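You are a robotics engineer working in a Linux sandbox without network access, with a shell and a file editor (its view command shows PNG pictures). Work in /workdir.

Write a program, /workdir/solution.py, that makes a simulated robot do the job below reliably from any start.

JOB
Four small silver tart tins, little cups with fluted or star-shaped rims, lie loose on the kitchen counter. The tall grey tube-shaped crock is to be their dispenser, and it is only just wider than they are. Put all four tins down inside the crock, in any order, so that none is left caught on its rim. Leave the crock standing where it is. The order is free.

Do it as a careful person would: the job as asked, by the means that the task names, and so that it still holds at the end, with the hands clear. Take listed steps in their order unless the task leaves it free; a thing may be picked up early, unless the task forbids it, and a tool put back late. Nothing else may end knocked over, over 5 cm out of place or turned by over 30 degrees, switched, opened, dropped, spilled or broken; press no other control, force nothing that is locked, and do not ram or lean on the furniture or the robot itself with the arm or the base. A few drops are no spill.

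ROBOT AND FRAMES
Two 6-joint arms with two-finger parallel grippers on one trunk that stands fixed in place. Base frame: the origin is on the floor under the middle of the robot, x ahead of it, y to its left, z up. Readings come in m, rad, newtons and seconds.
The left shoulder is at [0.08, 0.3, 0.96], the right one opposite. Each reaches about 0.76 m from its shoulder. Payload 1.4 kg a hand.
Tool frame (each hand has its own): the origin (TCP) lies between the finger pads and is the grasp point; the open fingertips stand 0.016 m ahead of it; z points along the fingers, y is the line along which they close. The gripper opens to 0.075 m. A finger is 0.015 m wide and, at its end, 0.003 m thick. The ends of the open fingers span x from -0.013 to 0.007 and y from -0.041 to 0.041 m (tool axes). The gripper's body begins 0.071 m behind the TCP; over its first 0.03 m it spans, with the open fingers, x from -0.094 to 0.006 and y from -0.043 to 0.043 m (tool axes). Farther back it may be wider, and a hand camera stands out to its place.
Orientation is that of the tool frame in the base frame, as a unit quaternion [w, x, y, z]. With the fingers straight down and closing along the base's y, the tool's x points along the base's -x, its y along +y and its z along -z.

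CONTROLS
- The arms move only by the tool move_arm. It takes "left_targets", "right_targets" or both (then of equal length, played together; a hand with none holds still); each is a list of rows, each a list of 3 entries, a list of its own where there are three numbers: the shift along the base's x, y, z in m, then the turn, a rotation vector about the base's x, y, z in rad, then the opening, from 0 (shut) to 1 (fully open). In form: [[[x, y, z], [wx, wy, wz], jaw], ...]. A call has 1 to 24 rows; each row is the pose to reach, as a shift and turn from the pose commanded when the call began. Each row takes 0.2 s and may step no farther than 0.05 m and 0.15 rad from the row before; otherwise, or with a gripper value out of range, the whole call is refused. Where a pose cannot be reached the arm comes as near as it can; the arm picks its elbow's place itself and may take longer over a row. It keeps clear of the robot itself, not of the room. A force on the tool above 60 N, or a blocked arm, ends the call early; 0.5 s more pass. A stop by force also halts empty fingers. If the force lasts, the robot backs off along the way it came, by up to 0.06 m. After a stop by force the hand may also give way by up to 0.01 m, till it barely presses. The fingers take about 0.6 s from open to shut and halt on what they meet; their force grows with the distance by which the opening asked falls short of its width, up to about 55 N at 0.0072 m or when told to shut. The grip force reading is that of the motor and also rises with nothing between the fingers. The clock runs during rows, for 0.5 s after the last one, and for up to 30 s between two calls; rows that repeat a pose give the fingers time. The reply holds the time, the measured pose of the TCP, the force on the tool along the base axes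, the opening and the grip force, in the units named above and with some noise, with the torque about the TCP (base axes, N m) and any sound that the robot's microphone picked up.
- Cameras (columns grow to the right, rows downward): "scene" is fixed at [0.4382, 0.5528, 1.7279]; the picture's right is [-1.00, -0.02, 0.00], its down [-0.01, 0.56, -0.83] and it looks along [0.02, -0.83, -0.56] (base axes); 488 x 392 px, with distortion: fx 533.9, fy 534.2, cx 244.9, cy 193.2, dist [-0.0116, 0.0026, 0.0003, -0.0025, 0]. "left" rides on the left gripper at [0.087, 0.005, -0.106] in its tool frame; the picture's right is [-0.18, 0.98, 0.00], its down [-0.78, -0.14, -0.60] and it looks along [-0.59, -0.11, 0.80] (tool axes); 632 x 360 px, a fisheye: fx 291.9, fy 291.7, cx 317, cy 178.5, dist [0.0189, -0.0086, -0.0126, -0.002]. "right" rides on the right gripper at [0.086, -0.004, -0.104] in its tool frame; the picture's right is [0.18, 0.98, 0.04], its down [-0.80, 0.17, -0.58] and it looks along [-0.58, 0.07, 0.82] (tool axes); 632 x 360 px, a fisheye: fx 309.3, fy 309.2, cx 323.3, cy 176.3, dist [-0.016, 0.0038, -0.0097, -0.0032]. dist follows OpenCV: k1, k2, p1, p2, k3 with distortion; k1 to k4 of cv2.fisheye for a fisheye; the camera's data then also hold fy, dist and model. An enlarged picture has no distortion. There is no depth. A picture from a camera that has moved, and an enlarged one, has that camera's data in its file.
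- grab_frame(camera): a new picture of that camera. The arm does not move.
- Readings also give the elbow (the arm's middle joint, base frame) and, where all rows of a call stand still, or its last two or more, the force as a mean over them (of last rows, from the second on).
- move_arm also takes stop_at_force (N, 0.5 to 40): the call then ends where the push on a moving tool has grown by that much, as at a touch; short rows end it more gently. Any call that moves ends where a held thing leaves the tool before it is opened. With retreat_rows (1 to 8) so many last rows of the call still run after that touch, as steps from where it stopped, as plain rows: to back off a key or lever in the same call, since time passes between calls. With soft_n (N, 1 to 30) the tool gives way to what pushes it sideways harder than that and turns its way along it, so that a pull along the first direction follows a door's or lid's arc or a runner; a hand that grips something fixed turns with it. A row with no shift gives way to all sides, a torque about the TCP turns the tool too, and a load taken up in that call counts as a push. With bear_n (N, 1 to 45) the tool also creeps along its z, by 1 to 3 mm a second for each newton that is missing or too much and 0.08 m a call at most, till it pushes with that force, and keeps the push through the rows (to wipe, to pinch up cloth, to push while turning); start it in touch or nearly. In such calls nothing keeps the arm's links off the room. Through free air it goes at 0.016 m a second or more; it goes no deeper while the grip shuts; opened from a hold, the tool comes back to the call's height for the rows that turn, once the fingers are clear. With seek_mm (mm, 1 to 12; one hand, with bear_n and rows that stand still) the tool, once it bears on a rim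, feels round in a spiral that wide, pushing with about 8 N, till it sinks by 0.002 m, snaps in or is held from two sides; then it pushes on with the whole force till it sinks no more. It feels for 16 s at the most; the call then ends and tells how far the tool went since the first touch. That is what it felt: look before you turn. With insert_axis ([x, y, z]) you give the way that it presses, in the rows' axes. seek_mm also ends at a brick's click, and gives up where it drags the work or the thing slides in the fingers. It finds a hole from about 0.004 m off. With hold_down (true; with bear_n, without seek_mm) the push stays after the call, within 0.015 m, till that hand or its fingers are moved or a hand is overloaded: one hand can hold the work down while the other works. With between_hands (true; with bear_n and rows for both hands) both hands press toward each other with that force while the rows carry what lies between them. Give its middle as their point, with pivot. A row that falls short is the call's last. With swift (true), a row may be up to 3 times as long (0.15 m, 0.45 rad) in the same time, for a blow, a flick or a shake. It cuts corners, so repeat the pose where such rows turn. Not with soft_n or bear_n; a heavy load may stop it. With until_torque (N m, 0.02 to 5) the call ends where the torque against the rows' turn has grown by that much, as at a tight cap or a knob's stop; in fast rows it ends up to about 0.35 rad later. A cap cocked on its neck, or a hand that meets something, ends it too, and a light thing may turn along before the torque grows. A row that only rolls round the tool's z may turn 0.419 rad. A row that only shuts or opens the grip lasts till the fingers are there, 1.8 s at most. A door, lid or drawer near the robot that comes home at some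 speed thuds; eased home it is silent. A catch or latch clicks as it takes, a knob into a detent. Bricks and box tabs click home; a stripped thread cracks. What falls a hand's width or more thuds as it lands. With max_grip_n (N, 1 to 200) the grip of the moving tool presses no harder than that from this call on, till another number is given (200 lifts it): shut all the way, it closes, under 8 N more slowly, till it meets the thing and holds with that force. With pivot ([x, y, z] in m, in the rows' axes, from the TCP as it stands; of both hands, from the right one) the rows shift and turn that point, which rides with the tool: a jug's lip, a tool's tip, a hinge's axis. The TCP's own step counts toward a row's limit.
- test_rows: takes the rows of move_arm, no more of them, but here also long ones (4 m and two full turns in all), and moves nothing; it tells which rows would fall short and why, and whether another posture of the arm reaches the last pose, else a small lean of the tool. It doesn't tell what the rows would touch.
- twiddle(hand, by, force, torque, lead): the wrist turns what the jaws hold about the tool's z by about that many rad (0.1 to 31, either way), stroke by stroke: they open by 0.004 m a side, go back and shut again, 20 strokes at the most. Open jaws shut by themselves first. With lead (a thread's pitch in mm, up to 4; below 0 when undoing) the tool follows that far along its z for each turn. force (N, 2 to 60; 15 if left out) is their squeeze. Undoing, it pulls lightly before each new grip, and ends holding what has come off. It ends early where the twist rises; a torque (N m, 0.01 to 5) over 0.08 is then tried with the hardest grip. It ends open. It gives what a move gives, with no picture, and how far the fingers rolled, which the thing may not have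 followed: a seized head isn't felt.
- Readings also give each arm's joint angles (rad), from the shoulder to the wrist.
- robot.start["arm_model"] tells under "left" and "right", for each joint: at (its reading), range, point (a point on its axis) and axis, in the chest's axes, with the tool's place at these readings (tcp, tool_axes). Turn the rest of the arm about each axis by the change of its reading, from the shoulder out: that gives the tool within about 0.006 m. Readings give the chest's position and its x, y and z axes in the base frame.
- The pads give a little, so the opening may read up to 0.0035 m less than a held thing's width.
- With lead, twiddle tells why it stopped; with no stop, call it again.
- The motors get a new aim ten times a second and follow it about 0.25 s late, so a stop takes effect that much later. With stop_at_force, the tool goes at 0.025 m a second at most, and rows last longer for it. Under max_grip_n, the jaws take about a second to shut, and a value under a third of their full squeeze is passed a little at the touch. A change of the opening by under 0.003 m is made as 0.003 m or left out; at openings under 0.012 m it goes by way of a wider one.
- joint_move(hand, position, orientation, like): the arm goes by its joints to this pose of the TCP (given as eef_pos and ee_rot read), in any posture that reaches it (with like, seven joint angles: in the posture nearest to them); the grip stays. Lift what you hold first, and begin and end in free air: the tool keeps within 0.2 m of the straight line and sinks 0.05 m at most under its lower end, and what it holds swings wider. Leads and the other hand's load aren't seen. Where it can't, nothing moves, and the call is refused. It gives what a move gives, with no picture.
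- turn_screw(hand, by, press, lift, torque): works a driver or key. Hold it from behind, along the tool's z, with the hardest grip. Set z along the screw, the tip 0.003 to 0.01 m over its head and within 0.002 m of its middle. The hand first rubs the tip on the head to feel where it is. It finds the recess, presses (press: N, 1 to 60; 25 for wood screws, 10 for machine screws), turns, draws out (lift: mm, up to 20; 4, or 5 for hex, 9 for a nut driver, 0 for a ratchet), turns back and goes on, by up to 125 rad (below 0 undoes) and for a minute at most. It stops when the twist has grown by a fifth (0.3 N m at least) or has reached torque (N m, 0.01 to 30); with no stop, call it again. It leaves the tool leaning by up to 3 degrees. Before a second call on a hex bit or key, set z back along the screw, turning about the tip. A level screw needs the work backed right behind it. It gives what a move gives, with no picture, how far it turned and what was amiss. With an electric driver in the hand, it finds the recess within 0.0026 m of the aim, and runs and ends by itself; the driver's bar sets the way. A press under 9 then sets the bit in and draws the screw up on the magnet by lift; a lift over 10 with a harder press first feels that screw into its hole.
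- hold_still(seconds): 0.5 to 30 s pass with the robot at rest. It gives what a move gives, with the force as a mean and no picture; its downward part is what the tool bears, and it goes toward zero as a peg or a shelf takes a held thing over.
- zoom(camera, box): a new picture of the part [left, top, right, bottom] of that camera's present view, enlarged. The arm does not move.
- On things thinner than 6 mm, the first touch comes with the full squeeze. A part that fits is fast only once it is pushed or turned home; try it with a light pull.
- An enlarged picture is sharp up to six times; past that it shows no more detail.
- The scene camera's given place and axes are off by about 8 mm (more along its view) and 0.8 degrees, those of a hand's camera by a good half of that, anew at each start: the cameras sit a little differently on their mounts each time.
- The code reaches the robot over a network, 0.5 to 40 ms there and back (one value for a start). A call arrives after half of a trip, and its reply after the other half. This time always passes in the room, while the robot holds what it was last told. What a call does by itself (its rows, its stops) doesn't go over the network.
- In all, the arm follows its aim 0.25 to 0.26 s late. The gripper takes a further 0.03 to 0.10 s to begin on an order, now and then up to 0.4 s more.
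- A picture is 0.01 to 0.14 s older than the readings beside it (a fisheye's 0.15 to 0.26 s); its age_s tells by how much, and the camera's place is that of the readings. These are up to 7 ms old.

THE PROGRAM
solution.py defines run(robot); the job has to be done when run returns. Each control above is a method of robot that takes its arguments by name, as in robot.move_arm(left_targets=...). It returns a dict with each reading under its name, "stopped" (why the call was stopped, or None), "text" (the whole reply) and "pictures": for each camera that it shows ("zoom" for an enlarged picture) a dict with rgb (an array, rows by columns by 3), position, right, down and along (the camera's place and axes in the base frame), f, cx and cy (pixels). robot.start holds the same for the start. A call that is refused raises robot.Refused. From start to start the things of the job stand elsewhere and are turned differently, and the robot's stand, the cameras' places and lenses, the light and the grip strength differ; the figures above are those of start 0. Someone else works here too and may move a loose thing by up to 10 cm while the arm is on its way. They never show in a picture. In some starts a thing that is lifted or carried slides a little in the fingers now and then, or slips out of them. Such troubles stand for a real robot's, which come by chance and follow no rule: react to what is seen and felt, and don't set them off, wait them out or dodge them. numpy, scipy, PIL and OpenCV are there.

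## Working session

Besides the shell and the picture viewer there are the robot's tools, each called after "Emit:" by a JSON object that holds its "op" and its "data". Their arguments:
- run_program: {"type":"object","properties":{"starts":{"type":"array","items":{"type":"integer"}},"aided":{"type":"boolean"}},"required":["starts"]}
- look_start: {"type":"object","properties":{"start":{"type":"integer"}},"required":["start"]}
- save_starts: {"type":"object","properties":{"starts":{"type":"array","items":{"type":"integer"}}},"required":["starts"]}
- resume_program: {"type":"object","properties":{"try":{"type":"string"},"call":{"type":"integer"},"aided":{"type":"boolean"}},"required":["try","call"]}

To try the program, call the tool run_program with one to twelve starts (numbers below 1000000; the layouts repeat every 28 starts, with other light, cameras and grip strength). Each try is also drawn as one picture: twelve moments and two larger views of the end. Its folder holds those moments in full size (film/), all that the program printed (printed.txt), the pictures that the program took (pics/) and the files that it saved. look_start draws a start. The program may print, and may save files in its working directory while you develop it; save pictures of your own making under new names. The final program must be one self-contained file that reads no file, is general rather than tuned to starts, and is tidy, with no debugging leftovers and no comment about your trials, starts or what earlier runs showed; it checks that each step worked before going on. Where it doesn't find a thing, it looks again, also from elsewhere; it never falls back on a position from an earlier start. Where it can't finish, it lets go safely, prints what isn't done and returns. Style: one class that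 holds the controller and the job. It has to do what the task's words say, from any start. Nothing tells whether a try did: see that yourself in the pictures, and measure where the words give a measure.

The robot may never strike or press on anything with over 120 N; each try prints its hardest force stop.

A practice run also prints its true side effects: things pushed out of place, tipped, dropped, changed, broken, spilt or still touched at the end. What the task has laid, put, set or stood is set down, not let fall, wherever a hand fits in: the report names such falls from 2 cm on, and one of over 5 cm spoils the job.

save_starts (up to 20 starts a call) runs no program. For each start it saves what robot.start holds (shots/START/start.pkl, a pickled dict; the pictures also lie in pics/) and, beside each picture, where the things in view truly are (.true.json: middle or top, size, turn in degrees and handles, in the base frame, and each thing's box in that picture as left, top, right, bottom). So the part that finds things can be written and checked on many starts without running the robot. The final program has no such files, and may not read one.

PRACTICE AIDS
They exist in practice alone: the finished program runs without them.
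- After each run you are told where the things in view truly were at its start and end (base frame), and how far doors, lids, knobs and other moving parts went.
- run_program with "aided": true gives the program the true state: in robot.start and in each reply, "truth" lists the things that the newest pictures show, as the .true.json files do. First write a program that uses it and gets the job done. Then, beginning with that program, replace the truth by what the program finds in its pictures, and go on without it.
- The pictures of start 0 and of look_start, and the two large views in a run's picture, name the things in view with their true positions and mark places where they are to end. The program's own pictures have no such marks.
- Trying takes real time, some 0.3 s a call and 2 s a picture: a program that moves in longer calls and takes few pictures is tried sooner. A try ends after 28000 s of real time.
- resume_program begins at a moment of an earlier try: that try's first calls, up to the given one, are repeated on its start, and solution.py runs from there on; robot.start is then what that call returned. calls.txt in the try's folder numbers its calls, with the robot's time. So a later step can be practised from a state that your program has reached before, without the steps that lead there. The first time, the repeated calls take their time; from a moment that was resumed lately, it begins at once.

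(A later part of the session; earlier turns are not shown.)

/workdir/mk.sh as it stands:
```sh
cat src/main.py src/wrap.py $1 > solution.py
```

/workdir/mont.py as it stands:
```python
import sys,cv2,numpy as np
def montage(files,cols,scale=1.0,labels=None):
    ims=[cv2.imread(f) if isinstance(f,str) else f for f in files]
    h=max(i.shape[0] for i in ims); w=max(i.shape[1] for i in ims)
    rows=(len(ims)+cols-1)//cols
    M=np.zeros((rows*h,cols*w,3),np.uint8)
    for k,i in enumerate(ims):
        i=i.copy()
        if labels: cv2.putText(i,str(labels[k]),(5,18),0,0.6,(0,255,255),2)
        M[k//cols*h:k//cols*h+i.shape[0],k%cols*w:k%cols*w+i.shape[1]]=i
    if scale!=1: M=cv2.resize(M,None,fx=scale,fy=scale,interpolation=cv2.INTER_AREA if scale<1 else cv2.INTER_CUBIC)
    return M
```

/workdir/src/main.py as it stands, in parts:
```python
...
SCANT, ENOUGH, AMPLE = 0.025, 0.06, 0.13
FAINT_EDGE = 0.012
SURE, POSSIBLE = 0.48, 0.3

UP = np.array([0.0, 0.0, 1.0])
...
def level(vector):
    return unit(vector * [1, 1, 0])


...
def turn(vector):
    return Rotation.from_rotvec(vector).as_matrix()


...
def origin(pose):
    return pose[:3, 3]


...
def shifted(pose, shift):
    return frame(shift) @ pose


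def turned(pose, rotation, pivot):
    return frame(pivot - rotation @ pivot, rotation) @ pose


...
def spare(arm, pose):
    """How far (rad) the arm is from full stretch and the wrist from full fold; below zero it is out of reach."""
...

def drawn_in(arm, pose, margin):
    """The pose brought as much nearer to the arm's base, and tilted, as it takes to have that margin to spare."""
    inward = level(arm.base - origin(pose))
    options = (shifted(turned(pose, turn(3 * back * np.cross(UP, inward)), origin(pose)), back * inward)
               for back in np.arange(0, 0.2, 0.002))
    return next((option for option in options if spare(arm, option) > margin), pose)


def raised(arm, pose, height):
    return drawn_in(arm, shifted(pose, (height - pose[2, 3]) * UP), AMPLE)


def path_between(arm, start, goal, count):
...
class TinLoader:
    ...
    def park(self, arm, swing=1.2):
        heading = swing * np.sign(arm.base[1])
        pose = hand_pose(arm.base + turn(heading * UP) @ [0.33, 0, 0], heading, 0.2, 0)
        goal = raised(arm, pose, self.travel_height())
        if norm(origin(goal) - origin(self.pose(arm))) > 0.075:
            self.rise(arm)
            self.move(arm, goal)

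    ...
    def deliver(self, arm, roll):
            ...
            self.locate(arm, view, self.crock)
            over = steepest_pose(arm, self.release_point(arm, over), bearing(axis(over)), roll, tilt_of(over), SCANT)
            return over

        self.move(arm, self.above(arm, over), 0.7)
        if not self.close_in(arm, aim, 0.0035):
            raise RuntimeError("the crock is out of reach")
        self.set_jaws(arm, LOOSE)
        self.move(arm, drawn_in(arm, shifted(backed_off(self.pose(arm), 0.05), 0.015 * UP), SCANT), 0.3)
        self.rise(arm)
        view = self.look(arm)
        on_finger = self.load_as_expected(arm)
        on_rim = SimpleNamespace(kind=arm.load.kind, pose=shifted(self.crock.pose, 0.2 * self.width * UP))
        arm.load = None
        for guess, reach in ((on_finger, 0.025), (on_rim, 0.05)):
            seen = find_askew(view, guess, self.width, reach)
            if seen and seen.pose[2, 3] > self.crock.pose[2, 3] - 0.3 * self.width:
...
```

```bash
cd /workdir && python3 - <<'E'
s=open('src/main.py').read()
a=s.index('def drawn_in'); b=s.index('def raised')
s=s[:a]+'''def drawn_in(arm, pose, margin):
    """The pose tilted and brought nearer to the arm's base as far as it takes to have that margin to spare."""
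    outward = level(origin(pose) - arm.base)
    most = max(0, (origin(pose) - arm.base) @ outward - EASY_REACH)
    for tilt in np.arange(0, 0.7, 0.006):
        option = shifted(turned(pose, turn(tilt * np.cross(outward, UP)), origin(pose)), -min(tilt / 3, most) * outward)
        if spare(arm, option) > margin:
            return option
    return pose


'''+s[b:]
s=s.replace("FAINT_EDGE = 0.012\n","EASY_REACH = 0.33\nFAINT_EDGE = 0.012\n").replace("@ [0.33, 0, 0]","@ [EASY_REACH, 0, 0]")
open('src/main.py','w').write(s)
E
python3 tmock.py && sh mk.sh
```

```text
 0 rise 0.13/- park 0.12/- travel 0.12/55 close_ 0.08/-5 pick 0.07/- delive 0.15/-5 t 104 cpu 1.3
 1 rise 0.13/- park 0.07/52 travel 0.06/54 close_ 0.09/-5 pick 0.07/- delive 0.06/-5 t 119 cpu 2.4
 2 rise 0.13/- park 0.07/49 travel 0.12/51 close_ 0.09/-3 pick 0.22/- delive 0.06/-3 t 107 cpu 2.3
 3 rise 0.13/- park 0.05/51 travel 0.06/52 close_ 0.09/-4 pick 0.12/- delive 0.04/-4 t 112 cpu 2.6
 4 rise 0.13/- park 0.11/44 travel 0.11/52 close_ 0.08/-4 pick 0.07/- delive 0.10/-4 t 108 cpu 2.5
 5 rise 0.13/- park 0.12/- travel 0.12/45 close_ 0.07/-3 pick 0.07/- delive 0.13/-3 t 103 cpu 2.7
 6 rise 0.13/- park 0.13/- travel 0.08/52 close_ 0.09/-4 pick 0.06/- delive 0.09/-4 t 103 cpu 2.7
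 7 rise 0.13/- park 0.13/55 travel 0.14/55 close_ 0.19/-5 pick 0.48/- delive 0.13/-5 t 107 cpu 2.0
 8 rise 0.13/- park 0.07/44 travel 0.05/51 close_ 0.07/-4 pick 0.07/- delive 0.06/-4 t 113 cpu 2.6
 9 rise 0.13/- park 0.13/- travel 0.12/47 close_ 0.08/-3 pick 0.07/- delive 0.11/-3 t 100 cpu 2.4
10 rise 0.13/- park 0.11/45 travel 0.11/51 close_ 0.07/-3 pick 0.07/- delive 0.09/-3 t 110 cpu 2.4
11 rise 0.13/- park 0.09/50 travel 0.07/50 close_ 0.07/-3 pick 0.07/- delive 0.08/-3 t 103 cpu 2.4
12 rise 0.13/- park 0.13/- travel 0.13/45 close_ 0.07/-2 pick 0.07/- delive 0.12/-2 t 98 cpu 2.3
13 rise 0.13/- park 0.13/46 travel 0.12/44 close_ 0.08/-3 pick 0.06/- delive 0.11/-3 t 111 cpu 2.5
14 rise 0.13/- park 0.05/53 travel 0.06/53 close_ 0.08/-5 pick 0.07/- delive 0.04/-5 t 106 cpu 2.4
15 rise 0.13/- park 0.06/48 travel 0.07/54 close_ 0.08/-5 pick 0.07/- delive 0.05/-5 t 109 cpu 2.3
16 rise 0.13/- park 0.09/45 travel 0.09/56 close_ 0.07/-3 pick 0.07/- delive 0.08/-3 t 108 cpu 2.3
17 rise 0.14/- park 0.14/- travel 0.07/52 close_ 0.07/-4 pick 0.07/- delive 0.08/-4 t 102 cpu 2.5
18 rise 0.13/- park 0.11/49 travel 0.09/49 close_ 0.10/-3 pick 0.13/- delive 0.10/-3 t 103 cpu 2.4
19 rise 0.13/- park 0.13/48 travel 0.12/48 close_ 0.09/-3 pick 0.13/- delive 0.09/-3 t 107 cpu 2.4
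20 rise 0.13/57 park 0.13/49 travel 0.12/49 close_ 0.06/-3 pick 0.06/- delive 0.12/-3 t 115 cpu 2.6
21 rise 0.13/- park 0.07/52 travel 0.05/51 close_ 0.09/-4 pick 0.07/- delive 0.06/-4 t 114 cpu 2.4
22 rise 0.13/- park 0.06/48 travel 0.07/54 close_ 0.11/-5 pick 0.14/- delive 0.05/-5 t 109 cpu 2.2
23 rise 0.13/- park 0.09/41 travel 0.09/53 close_ 0.08/-4 pick 0.07/- delive 0.09/-4 t 108 cpu 2.3
24 rise 0.13/- park 0.12/- travel 0.07/50 close_ 0.10/-3 pick 0.11/- delive 0.08/-3 t 103 cpu 2.3
25 rise 0.13/- park 0.06/49 travel 0.07/54 close_ 0.10/-5 pick 0.14/- delive 0.05/-5 t 109 cpu 2.2
26 rise 0.13/- park 0.08/52 travel 0.06/54 close_ 0.14/-5 pick 0.13/- delive 0.07/-5 t 112 cpu 2.4
27 rise 0.14/- park 0.14/58 travel 0.06/56 close_ 0.12/-4 pick 0.13/- delive 0.07/-4 t 109 cpu 2.1
```

```bash
cd /workdir && sed -i 's/0.015 \* UP), SCANT), 0.3)/0.015 * UP), AMPLE), 0.3)/' src/main.py && python3 tmock.py 3 14 && sh mk.sh
```

```text
 3 rise 0.13/- park 0.12/51 travel 0.12/52 close_ 0.09/-4 pick 0.12/- delive 0.09/-4 t 112 cpu 2.6
14 rise 0.13/- park 0.12/53 travel 0.12/53 close_ 0.08/-5 pick 0.07/- delive 0.09/-5 t 106 cpu 2.4
```

Emit:
{"op": "run_program", "data": {"starts": [28,34,45,48,51,13], "aided": true}}

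```text
start 28: the program ran to its end; ended at 174 s after 148 calls; force stops 0; side effects: none; picture: runs/012_start28/film.png
truly, at the start (base frame, m): tart tin middle [0.415, -0.522, 0.864], turned -24.0 degrees; utensil crock middle [0.563, -0.426, 0.923], turned 160.0 degrees; tart tin middle [0.492, -0.553, 0.864], turned -46.0 degrees; tart tin middle [0.647, -0.311, 0.864], turned -81.0 degrees; tart tin middle [0.477, -0.345, 0.864], turned 145.0 degrees; drinking water tap middle [0.469, -0.852, 0.906], turned to -0.0 degrees (shut 0.0, open 50.0); faucet spout middle [0.376, -0.954, 0.922], turned to 0.0 degrees (shut 0.0, open 92.0); hot tap middle [0.446, -0.948, 0.901], turned to 0.0 degrees (shut 0.0, open 70.0)
truly, at the end (base frame, m): utensil crock middle [0.562, -0.425, 0.923], turned 160.0 degrees; tart tin middle [0.551, -0.445, 0.902], turned -45.0 degrees; drinking water tap middle [0.469, -0.852, 0.906], turned to -0.0 degrees (shut 0.0, open 50.0); faucet spout middle [0.376, -0.954, 0.922], turned to 0.0 degrees (shut 0.0, open 92.0)
truly, parts that move: drinking water tap turns from 0 (shut) to 50 (open) degrees: -0 at the start, -0 to -0 on the way, -0 at the end; faucet spout turns from 0 (shut) to 92 (open) degrees: 0 at the start, 0 to 0 on the way, 0 at the end; hot tap turns from 0 (shut) to 70 (open) degrees: 0 at the start, 0 to 0 on the way, 0 at the end; paper towel roll turns from 0 (shut) to 360 (open) degrees: -0 at the start, -0 to -0 on the way, -0 at the end; candle drawer slides from 0 (shut) to 339 (open) mm: 0 at the start, 0 to 0 on the way, 0 at the end
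All four tins are down inside the crock.
time 165 cpu 54 pics 79

start 34: the program ran to its end; ended at 211 s after 167 calls; force stops 0; side effects: none; picture: runs/012_start34/film.png
truly, at the start (base frame, m): tart tin middle [0.587, -0.096, 0.883], turned 81.0 degrees; utensil crock middle [0.626, 0.154, 0.945], turned -134.0 degrees; tart tin middle [0.694, -0.093, 0.883], turned -99.0 degrees; tart tin middle [0.422, 0.242, 0.883], turned 115.0 degrees; tart tin middle [0.525, 0.014, 0.883], turned -12.0 degrees; candle drawer middle [0.574, 0.076, 0.752], slid to 0.0 (shut 0.0, open 0.348)
truly, at the end (base frame, m): tart tin middle [0.638, 0.143, 0.913], turned 91.0 degrees; utensil crock middle [0.625, 0.155, 0.945], turned -134.0 degrees; tart tin middle [0.644, 0.143, 0.922], turned -102.0 degrees; tart tin middle [0.64, 0.143, 0.891], turned 59.0 degrees; tart tin middle [0.633, 0.141, 0.904], turned 5.0 degrees
truly, parts that move: candle drawer slides from 0 (shut) to 348 (open) mm: 0 at the start, 0 to 0 on the way, 0 at the end; paper towel roll turns from 0 (shut) to 360 (open) degrees: -0 at the start, -0 to -0 on the way, -0 at the end; drinking water tap turns from 0 (shut) to 50 (open) degrees: -0 at the start, -0 to -0 on the way, -0 at the end; hot tap turns from 0 (shut) to 70 (open) degrees: 0 at the start, 0 to 0 on the way, 0 at the end; faucet spout turns from 0 (shut) to 92 (open) degrees: 0 at the start, 0 to 0 on the way, 0 at the end
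Trouble at 144 s: the tin isn't where it was
All four tins are down inside the crock.
time 201 cpu 70 pics 96

start 45: the program ran to its end; ended at 182 s after 156 calls; force stops 0; side effects: none; picture: runs/012_start45/film.png
truly, at the start (base frame, m): tart tin middle [0.577, -0.149, 0.86], turned -168.0 degrees; utensil crock middle [0.663, 0.103, 0.919], turned 3.0 degrees; tart tin middle [0.667, -0.092, 0.86], turned -169.0 degrees; tart tin middle [0.463, 0.188, 0.86], turned -9.0 degrees; tart tin middle [0.481, 0.011, 0.86], turned 63.0 degrees; candle drawer middle [0.59, 0.045, 0.733], slid to 0.0 (shut 0.0, open 0.334)
truly, at the end (base frame, m): tart tin middle [0.659, 0.127, 0.885], turned -136.0 degrees; utensil crock middle [0.663, 0.103, 0.919], turned 3.0 degrees; tart tin middle [0.659, 0.126, 0.894], turned 180.0 degrees; tart tin middle [0.659, 0.127, 0.876], turned -10.0 degrees; tart tin middle [0.659, 0.127, 0.867], turned -154.0 degrees
truly, parts that move: candle drawer slides from 0 (shut) to 334 (open) mm: 0 at the start, 0 to 0 on the way, 0 at the end; paper towel roll turns from 0 (shut) to 360 (open) degrees: 0 at the start, 0 to 0 on the way, 0 at the end; drinking water tap turns from 0 (shut) to 50 (open) degrees: -0 at the start, -0 to -0 on the way, -0 at the end; hot tap turns from 0 (shut) to 70 (open) degrees: 0 at the start, 0 to 0 on the way, 0 at the end
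All four tins are down inside the crock.
time 172 cpu 60 pics 83

start 48: the program ran to its end; ended at 385 s after 410 calls; force stops 0; side effects: none; picture: runs/012_start48/film.png
truly, at the start (base frame, m): tart tin middle [0.715, -0.064, 0.877], turned -50.0 degrees; utensil crock middle [0.672, 0.111, 0.934], turned -24.0 degrees; tart tin middle [0.781, 0.01, 0.877], turned -53.0 degrees; tart tin middle [0.484, 0.136, 0.877], turned 51.0 degrees; tart tin middle [0.615, -0.091, 0.877], turned 151.0 degrees; candle drawer middle [0.587, 0.08, 0.75], slid to 0.0 (shut 0.0, open 0.34); slotted wooden block middle [0.727, 0.28, 0.961], turned 27.0 degrees
truly, at the end (base frame, m): tart tin middle [0.682, 0.128, 0.905], turned -84.0 degrees; utensil crock middle [0.672, 0.111, 0.934], turned -24.0 degrees; tart tin middle [0.795, 0.014, 0.877], turned -74.0 degrees; tart tin middle [0.678, 0.129, 0.884], turned 60.0 degrees; tart tin middle [0.671, 0.133, 0.898], turned 167.0 degrees
truly, parts that move: candle drawer slides from 0 (shut) to 340 (open) mm: 0 at the start, 0 to 0 on the way, 0 at the end; paper towel roll turns from 0 (shut) to 360 (open) degrees: 0 at the start, 0 to 0 on the way, 0 at the end; drinking water tap turns from 0 (shut) to 50 (open) degrees: -0 at the start, -0 to -0 on the way, -0 at the end; hot tap turns from 0 (shut) to 70 (open) degrees: 0 at the start, 0 to 0 on the way, 0 at the end; faucet spout turns from 0 (shut) to 92 (open) degrees: 0 at the start, 0 to 0 on the way, 0 at the end
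Trouble at 117 s: the tin isn't where it was
Trouble at 196 s: the tin isn't where it was
Trouble at 236 s: there is no tin in the fingers
Trouble at 248 s: no tin is within reach
Trouble at 248 s: no tin is within reach
Trouble at 248 s: no tin is within reach
Trouble at 248 s: no tin is within reach
Trouble at 248 s: no tin is within reach
Trouble at 248 s: no tin is within reach
Trouble at 248 s: no tin is within reach
Trouble at 248 s: no tin is within reach
Trouble at 248 s: no tin is within reach
Trouble at 248 s: no tin is within reach
Trouble at 248 s: no tin is within reach
Trouble at 248 s: no tin is within reach
Trouble at 248 s: no tin is within reach
Not done: 3 of 4 tins were seen to go into the crock; the rest could not be put in.
time 248 cpu 211 pics 322

start 51: the program ran to its end; ended at 201 s after 162 calls; force stops 0; side effects: none; picture: runs/012_start51/film.png
truly, at the start (base frame, m): tart tin middle [0.51, -0.074, 0.857], turned 25.0 degrees; utensil crock middle [0.633, 0.118, 0.914], turned -73.0 degrees; tart tin middle [0.708, -0.065, 0.857], turned 70.0 degrees; tart tin middle [0.485, 0.145, 0.857], turned 38.0 degrees; tart tin middle [0.479, 0.026, 0.857], turned -78.0 degrees; candle drawer middle [0.623, 0.083, 0.73], slid to 0.0 (shut 0.0, open 0.337); slotted wooden block middle [0.787, 0.222, 0.945], turned -8.0 degrees
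truly, at the end (base frame, m): tart tin middle [0.651, 0.124, 0.881], turned 53.0 degrees; utensil crock middle [0.633, 0.119, 0.914], turned -72.0 degrees; tart tin middle [0.645, 0.129, 0.893], turned 70.0 degrees; tart tin middle [0.651, 0.124, 0.864], turned 93.0 degrees; tart tin middle [0.652, 0.123, 0.873], turned -46.0 degrees
truly, parts that move: candle drawer slides from 0 (shut) to 337 (open) mm: 0 at the start, 0 to 0 on the way, 0 at the end; paper towel roll turns from 0 (shut) to 360 (open) degrees: -0 at the start, -0 to -0 on the way, -0 at the end; drinking water tap turns from 0 (shut) to 50 (open) degrees: -0 at the start, -0 to -0 on the way, -0 at the end; faucet spout turns from 0 (shut) to 92 (open) degrees: 0 at the start, 0 to 0 on the way, 0 at the end; hot tap turns from 0 (shut) to 70 (open) degrees: 0 at the start, 0 to 0 on the way, 0 at the end
All four tins are down inside the crock.
time 190 cpu 62 pics 85

start 13: the program ran to its end; ended at 198 s after 159 calls; force stops 0; side effects: none; picture: runs/012_start13/film.png
truly, at the start (base frame, m): tart tin middle [0.512, -0.213, 0.881], turned 135.0 degrees; utensil crock middle [0.65, 0.024, 0.942], turned -83.0 degrees; tart tin middle [0.63, -0.176, 0.881], turned -84.0 degrees; tart tin middle [0.489, 0.116, 0.881], turned -53.0 degrees; tart tin middle [0.484, -0.053, 0.881], turned 131.0 degrees; candle drawer middle [0.623, -0.058, 0.75], slid to 0.0 (shut 0.0, open 0.347)
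truly, at the end (base frame, m): tart tin middle [0.668, 0.035, 0.911], turned 159.0 degrees; utensil crock middle [0.65, 0.024, 0.942], turned -83.0 degrees; tart tin middle [0.675, 0.023, 0.919], turned -46.0 degrees; tart tin middle [0.67, 0.033, 0.888], turned -80.0 degrees; tart tin middle [0.665, 0.037, 0.902], turned 108.0 degrees
truly, parts that move: candle drawer slides from 0 (shut) to 347 (open) mm: 0 at the start, 0 to 0 on the way, 0 at the end; paper towel roll turns from 0 (shut) to 360 (open) degrees: 0 at the start, 0 to 0 on the way, 0 at the end; drinking water tap turns from 0 (shut) to 50 (open) degrees: -0 at the start, -0 to -0 on the way, -0 at the end
All four tins are down inside the crock.
time 188 cpu 61 pics 83
```

```bash
cd /workdir && grep -h MEASURE runs/012*/out.txt | awk '{printf "w %.1f%% travel %.1f%% scene %.1f%% counter %.0f\n",100*($2/$6-1),100*($4/$6-1),100*($5/$6-1),1000*($3-$7)}'; grep -c "out of reach" runs/012*/out.txt; grep -B9 "Trouble at 144" runs/012_start34/out.txt | cut -c1-200; grep -B9 "Trouble at 117" runs/012_start48/out.txt | cut -c1-200;  grep -B7 -A40 "Trouble at 196" runs/012_start48/out.txt | cut -c1-260
```

```text
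w -1.8% travel -1.3% scene -1.6% counter 12
w -0.0% travel -0.4% scene 0.9% counter 0
w -0.4% travel -1.2% scene 2.7% counter -5
w -0.8% travel -1.2% scene -0.1% counter -8
w 1.2% travel -1.0% scene 1.8% counter -10
w 0.3% travel -2.4% scene 1.5% counter -0
runs/012_start13/out.txt:0
runs/012_start28/out.txt:0
runs/012_start34/out.txt:0
runs/012_start45/out.txt:0
runs/012_start48/out.txt:0
runs/012_start51/out.txt:0
 pic 48 LOC kind 0 q 0.84 [643, 139, 1014] err [2, 0, -3] lean [ 1.6 -0.9  0. ] load q 0.71 [-2, -28, 23] [ 0.02 -0.43 -0.9 ] err [1, 1, -1]
  t=124.8 deliver/close_in left n=2 d=[8, -1, -5] rot=0 at [608, 145, 1028] err [-1, -1, -2] F [-7.3, 0.9, -3.9] open 0.0019 
 pic 49 LOC kind 0 q 0.90 [643, 139, 1017] err [2, 0, 0] lean [ 1.8 -0.6  0. ] load q 0.71 [-2, -28, 22] [ 0.02 -0.43 -0.9 ] err [0, 0, -2]
  t=127.5 deliver/set_jaws left n=4 d=[0, 0, 0] rot=0 at [608, 145, 1028] err [0, 1, 0] F [0.3, 0.1, -0.1] open 0.0141 
  t=129.4 deliver left n=7 d=[-36, 10, 56] rot=1 at [578, 152, 1076] err [6, -3, -8] F [3.3, -1.5, 0.8] open 0.0141 
 pic 50 LOC kind 0 q 0.87 [643, 141, 1017] err [2, 1, 0] lean [ 1.6 -0.8  0. ] 
PICK left kind 6 [-62, 821, 889] roll -90 tilt 26 heading 103 cost 0.09
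  t=141.9 pick/travel left n=21 d=[-347, 600, 8] rot=85 at [228, 757, 1090] err [-3, 5, 6] F [0.7, -0.3, -0.9] open 0.0141 
  t=144.3 pick/travel left n=9 d=[-274, -8, -3] rot=34 at [-44, 748, 1086] err [1, 0, -1] F [0.2, -0.8, -2.7] open 0.0141 
PRINT Trouble at 144 s: the tin isn't where it was
PICK left kind 6 [719, -68, 877] roll -90 tilt 60 heading 1 cost 1.21
  t=109.3 pick/travel left n=21 d=[-8, -134, 11] rot=132 at [621, 20, 1078] err [-2, 3, 16] F [-11.3, 8.1, -4.9] open 0.014 
  t=111.8 pick/travel left n=10 d=[10, -79, -11] rot=60 at [632, -57, 1064] err [1, 1, -2] F [-4.7, 3.0, -1.6] open 0.014 
 pic 43 LOC kind 6 q 0.78 [717, -67, 875] err [2, -3, -12] lean [-4.2 -0.4  0. ] 
  t=113.9 pick/close_in left n=7 d=[2, -14, -157] rot=4 at [636, -73, 912] err [2, -2, 5] F [0.4, 0.7, 1.7] open 0.0221 
 pic 44 LOC kind 6 q 0.82 [719, -66, 876] err [4, -2, -11] lean [-3.9 -1.2 -0. ] 
  t=115.4 pick/close_in left n=4 d=[32, 3, -22] rot=0 at [664, -71, 890] err [-4, -1, 0] F [-4.1, 3.4, 1.3] open 0.0221 
 pic 45 LOC kind 6 q 0.85 [723, -63, 876] err [8, 1, -11] lean [-4.  -1.5 -0. ] 
  t=116.7 pick/close_in left n=3 d=[21, 5, -8] rot=1 at [686, -67, 880] err [0, 0, -1] F [-6.7, 5.9, 0.4] open 0.0221 
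PRINT Trouble at 117 s: the tin isn't where it was
  t=183.8 travel/park left n=3 d=[-58, -5, -2] rot=4 at [178, 607, 1067] err [-1, -1, 1] F [0.9, 2.1, 1.9] open 0.0136 
  t=188.5 pick/travel right n=21 d=[474, 242, 7] rot=132 at [651, -367, 1065] err [-4, 0, 2] F [-6.6, 1.5, -2.6] open 0.075 
  t=191.2 pick/travel right n=11 d=[78, 330, 1] rot=57 at [728, -34, 1066] err [-1, 3, 0] F [-9.5, -4.0, -1.6] open 0.075 
 pic 75 LOC kind 10 q 0.75 [771, 6, 896] err [-10, -4, 9] lean [-3.7  3.5  0. ] 
  t=194.8 pick/close_in right n=11 d=[-7, -2, -155] rot=1 at [729, -35, 918] err [7, 1, 7] F [1.8, 0.7, 2.3] open 0.0228 
 pic 76 LOC kind 10 q 0.75 [776, 9, 898] err [-5, -1, 11] lean [-1.7  1.9  0. ] 
  t=196.1 pick/close_in right n=3 d=[17, 16, -14] rot=1 at [745, -24, 903] err [0, -5, -1] F [-8.1, -3.8, 0.3] open 0.0228 
PRINT Trouble at 196 s: the tin isn't where it was
  t=198.0 let_go/set_jaws left n=4 d=[0, 0, 0] rot=0 at [177, 607, 1067] err [-1, 0, 0] F [1.1, 2.9, 1.6] open 0.0225 
  t=199.9 let_go/rise right n=7 d=[-17, -7, 163] rot=1 at [728, -29, 1049] err [0, 1, -17] F [7.3, 2.4, 0.1] open 0.0228 
  t=204.6 survey/park right n=21 d=[-308, -557, 11] rot=123 at [424, -581, 1067] err [3, 5, 7] F [3.3, -2.1, 1.8] open 0.0228 
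  t=207.3 survey/park right n=11 d=[-244, -26, -1] rot=65 at [180, -611, 1064] err [0, -4, -2] F [1.3, -2.6, 1.1] open 0.0228 
SURVEY 95 [(0, 0.88, [685, 131, 991]), (10, 0.75, [787, 8, 877])] glimpses [[813, -224, 877]]
PICK right kind 10 [787, 8, 877] roll -90 tilt 68 heading 38 cost 3.16
  t=223.1 pick/travel right n=21 d=[464, 222, 1] rot=127 at [633, -390, 1075] err [-10, -1, 10] F [2.3, -1.4, 3.9] open 0.0228 
  t=225.8 pick/travel right n=11 d=[96, 353, -9] rot=61 at [734, -36, 1065] err [5, 0, -1] F [-1.8, -1.3, -1.3] open 0.0228 
 pic 95 LOC kind 10 q 0.67 [772, 7, 900] err [-9, -3, 13] lean [-3.1  4.4  0. ] 
  t=229.2 pick/close_in right n=11 d=[-11, 3, -150] rot=1 at [726, -32, 925] err [2, 1, 11] F [0.7, -0.6, 2.1] open 0.0228 
 pic 96 LOC kind 10 q 0.73 [775, 13, 898] err [-6, 3, 11] lean [-1.9  1.8 -0. ] 
  t=230.4 pick/close_in right n=3 d=[8, 10, -17] rot=0 at [733, -23, 905] err [-1, -1, -4] F [-7.5, -3.7, 2.9] open 0.0228 
 pic 97 LOC kind 10 q 0.54 [768, 1, 905] err [-13, -9, 18] lean [-4.7 -1.5 -0.1] 
  t=231.5 pick/close_in right n=2 d=[12, 2, 2] rot=1 at [743, -20, 903] err [-1, 1, -4] F [-9.2, -3.5, 1.1] open 0.0228 
 pic 98 LOC kind 10 q 0.51 [770, 3, 904] err [-11, -7, 17] lean [-5.3 -1.2 -0.1] 
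  t=232.6 pick/close_in right n=2 d=[4, 1, 3] rot=1 at [747, -19, 905] err [0, 0, 0] F [-10.9, -4.9, 1.1] open 0.0228 
 pic 99 LOC kind 10 q 0.76 [775, 11, 899] err [-6, 1, 12] lean [-1.7  1.8 -0. ] 
  t=233.6 pick/close_in right n=2 d=[5, 8, -4] rot=0 at [753, -12, 902] err [1, -1, 1] F [-9.4, -4.1, 1.1] open 0.0228 
 pic 100 LOC kind 10 q 0.77 [776, 12, 899] err [-5, 2, 12] lean [-1.6  1.5 -0. ] 
  t=236.1 pick/set_jaws right n=4 d=[0, 0, 0] rot=0 at [754, -11, 904] err [1, 1, 2] F [1.4, 0.4, 0.3] open 0.0 
PRINT Trouble at 236 s: there is no tin in the fingers
  t=237.6 let_go/set_jaws right n=4 d=[0, 0, 0] rot=0 at [753, -11, 900] err [-1, 0, -4] F [-1.7, -0.6, 0.8] open 0.0219 
  t=239.7 let_go/rise right n=8 d=[-24, -10, 166] rot=3 at [730, -21, 1045] err [1, 0, -21] F [0.4, -0.8, -2.4] open 0.0221 
  t=240.7 let_go/rise right n=2 d=[-1, 0, 21] rot=2 at [729, -21, 1069] err [0, 0, 3] F [-0.3, -0.8, -2.5] open 0.0221 
  t=245.4 survey/park right n=21 d=[-307, -566, -2] rot=122 at [423, -587, 1072] err [1, 0, 5] F [1.5, -2.0, -0.4] open 0.0221 
  t=248.1 survey/park right n=11 d=[-244, -21, -6] rot=65 at [182, -609, 1073] err [2, -2, 7] F [1.7, -2.3, 2.6] open 0.0221 
SURVEY 118 [(0, 0.87, [685, 131, 991]), (10, 0.73, [802, 11, 877])] glimpses [[809, -222, 877]]
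PRINT Trouble at 248 s: no tin is within reach
SURVEY 135 [(0, 0.88, [685, 131, 991]), (10, 0.73, [802, 12, 877])] glimpses [[813, -223, 877]]
PRINT Trouble at 248 s: no tin is within reach
SURVEY 152 [(0, 0.88, [685, 131, 991]), (10, 0.72, [802, 11, 877])] glimpses [[813, -224, 877]]
PRINT Trouble at 248 s: no tin is within reach
SURVEY 169 [(0, 0.88, [685, 131, 991]), (10, 0.71, [802, 12, 877])] glimpses [[813, -223, 877]]
PRINT Trouble at 248 s: no tin is within reach
SURVEY 186 [(0, 0.87, [685, 131, 991]), (10, 0.72, [802, 11, 877])] glimpses [[813, -223, 877]]
PRINT Trouble at 248 s: no tin is within reach
SURVEY 203 [(0, 0.88, [685, 131, 991]), (10, 0.72, [802, 12, 877])] glimpses [[813, -223, 877]]
PRINT Trouble at 248 s: no tin is within reach
SURVEY 220 [(0, 0.88, [685, 131, 991]), (10, 0.72, [802, 11, 877])] glimpses [[813, -223, 877], [672, 123, 877]]
PRINT Trouble at 248 s: no tin is within reach
```

```bash
cd /workdir && grep SURVEY runs/012_start34/out.txt; python3 show.py 4 012_start48 '^(45|46|76|77|97|98|100) ' 012_start34 '^(1[0-6]) '
```

```text
SURVEY 20 [(0, 0.93, [631, 160, 1012]), (6, 0.82, [577, -83, 889]), (5, 0.79, [407, 264, 889]), (6, 0.76, [513, 30, 889]), (10, 0.79, [685, -80, 889]), (6, 0.48, [-62, 821, 889])] glimpses []
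SURVEY 69 [(0, 0.93, [631, 160, 1012]), (10, 0.8, [685, -80, 889])] glimpses []
SURVEY 96 [(0, 0.92, [630, 160, 1012])] glimpses []
```

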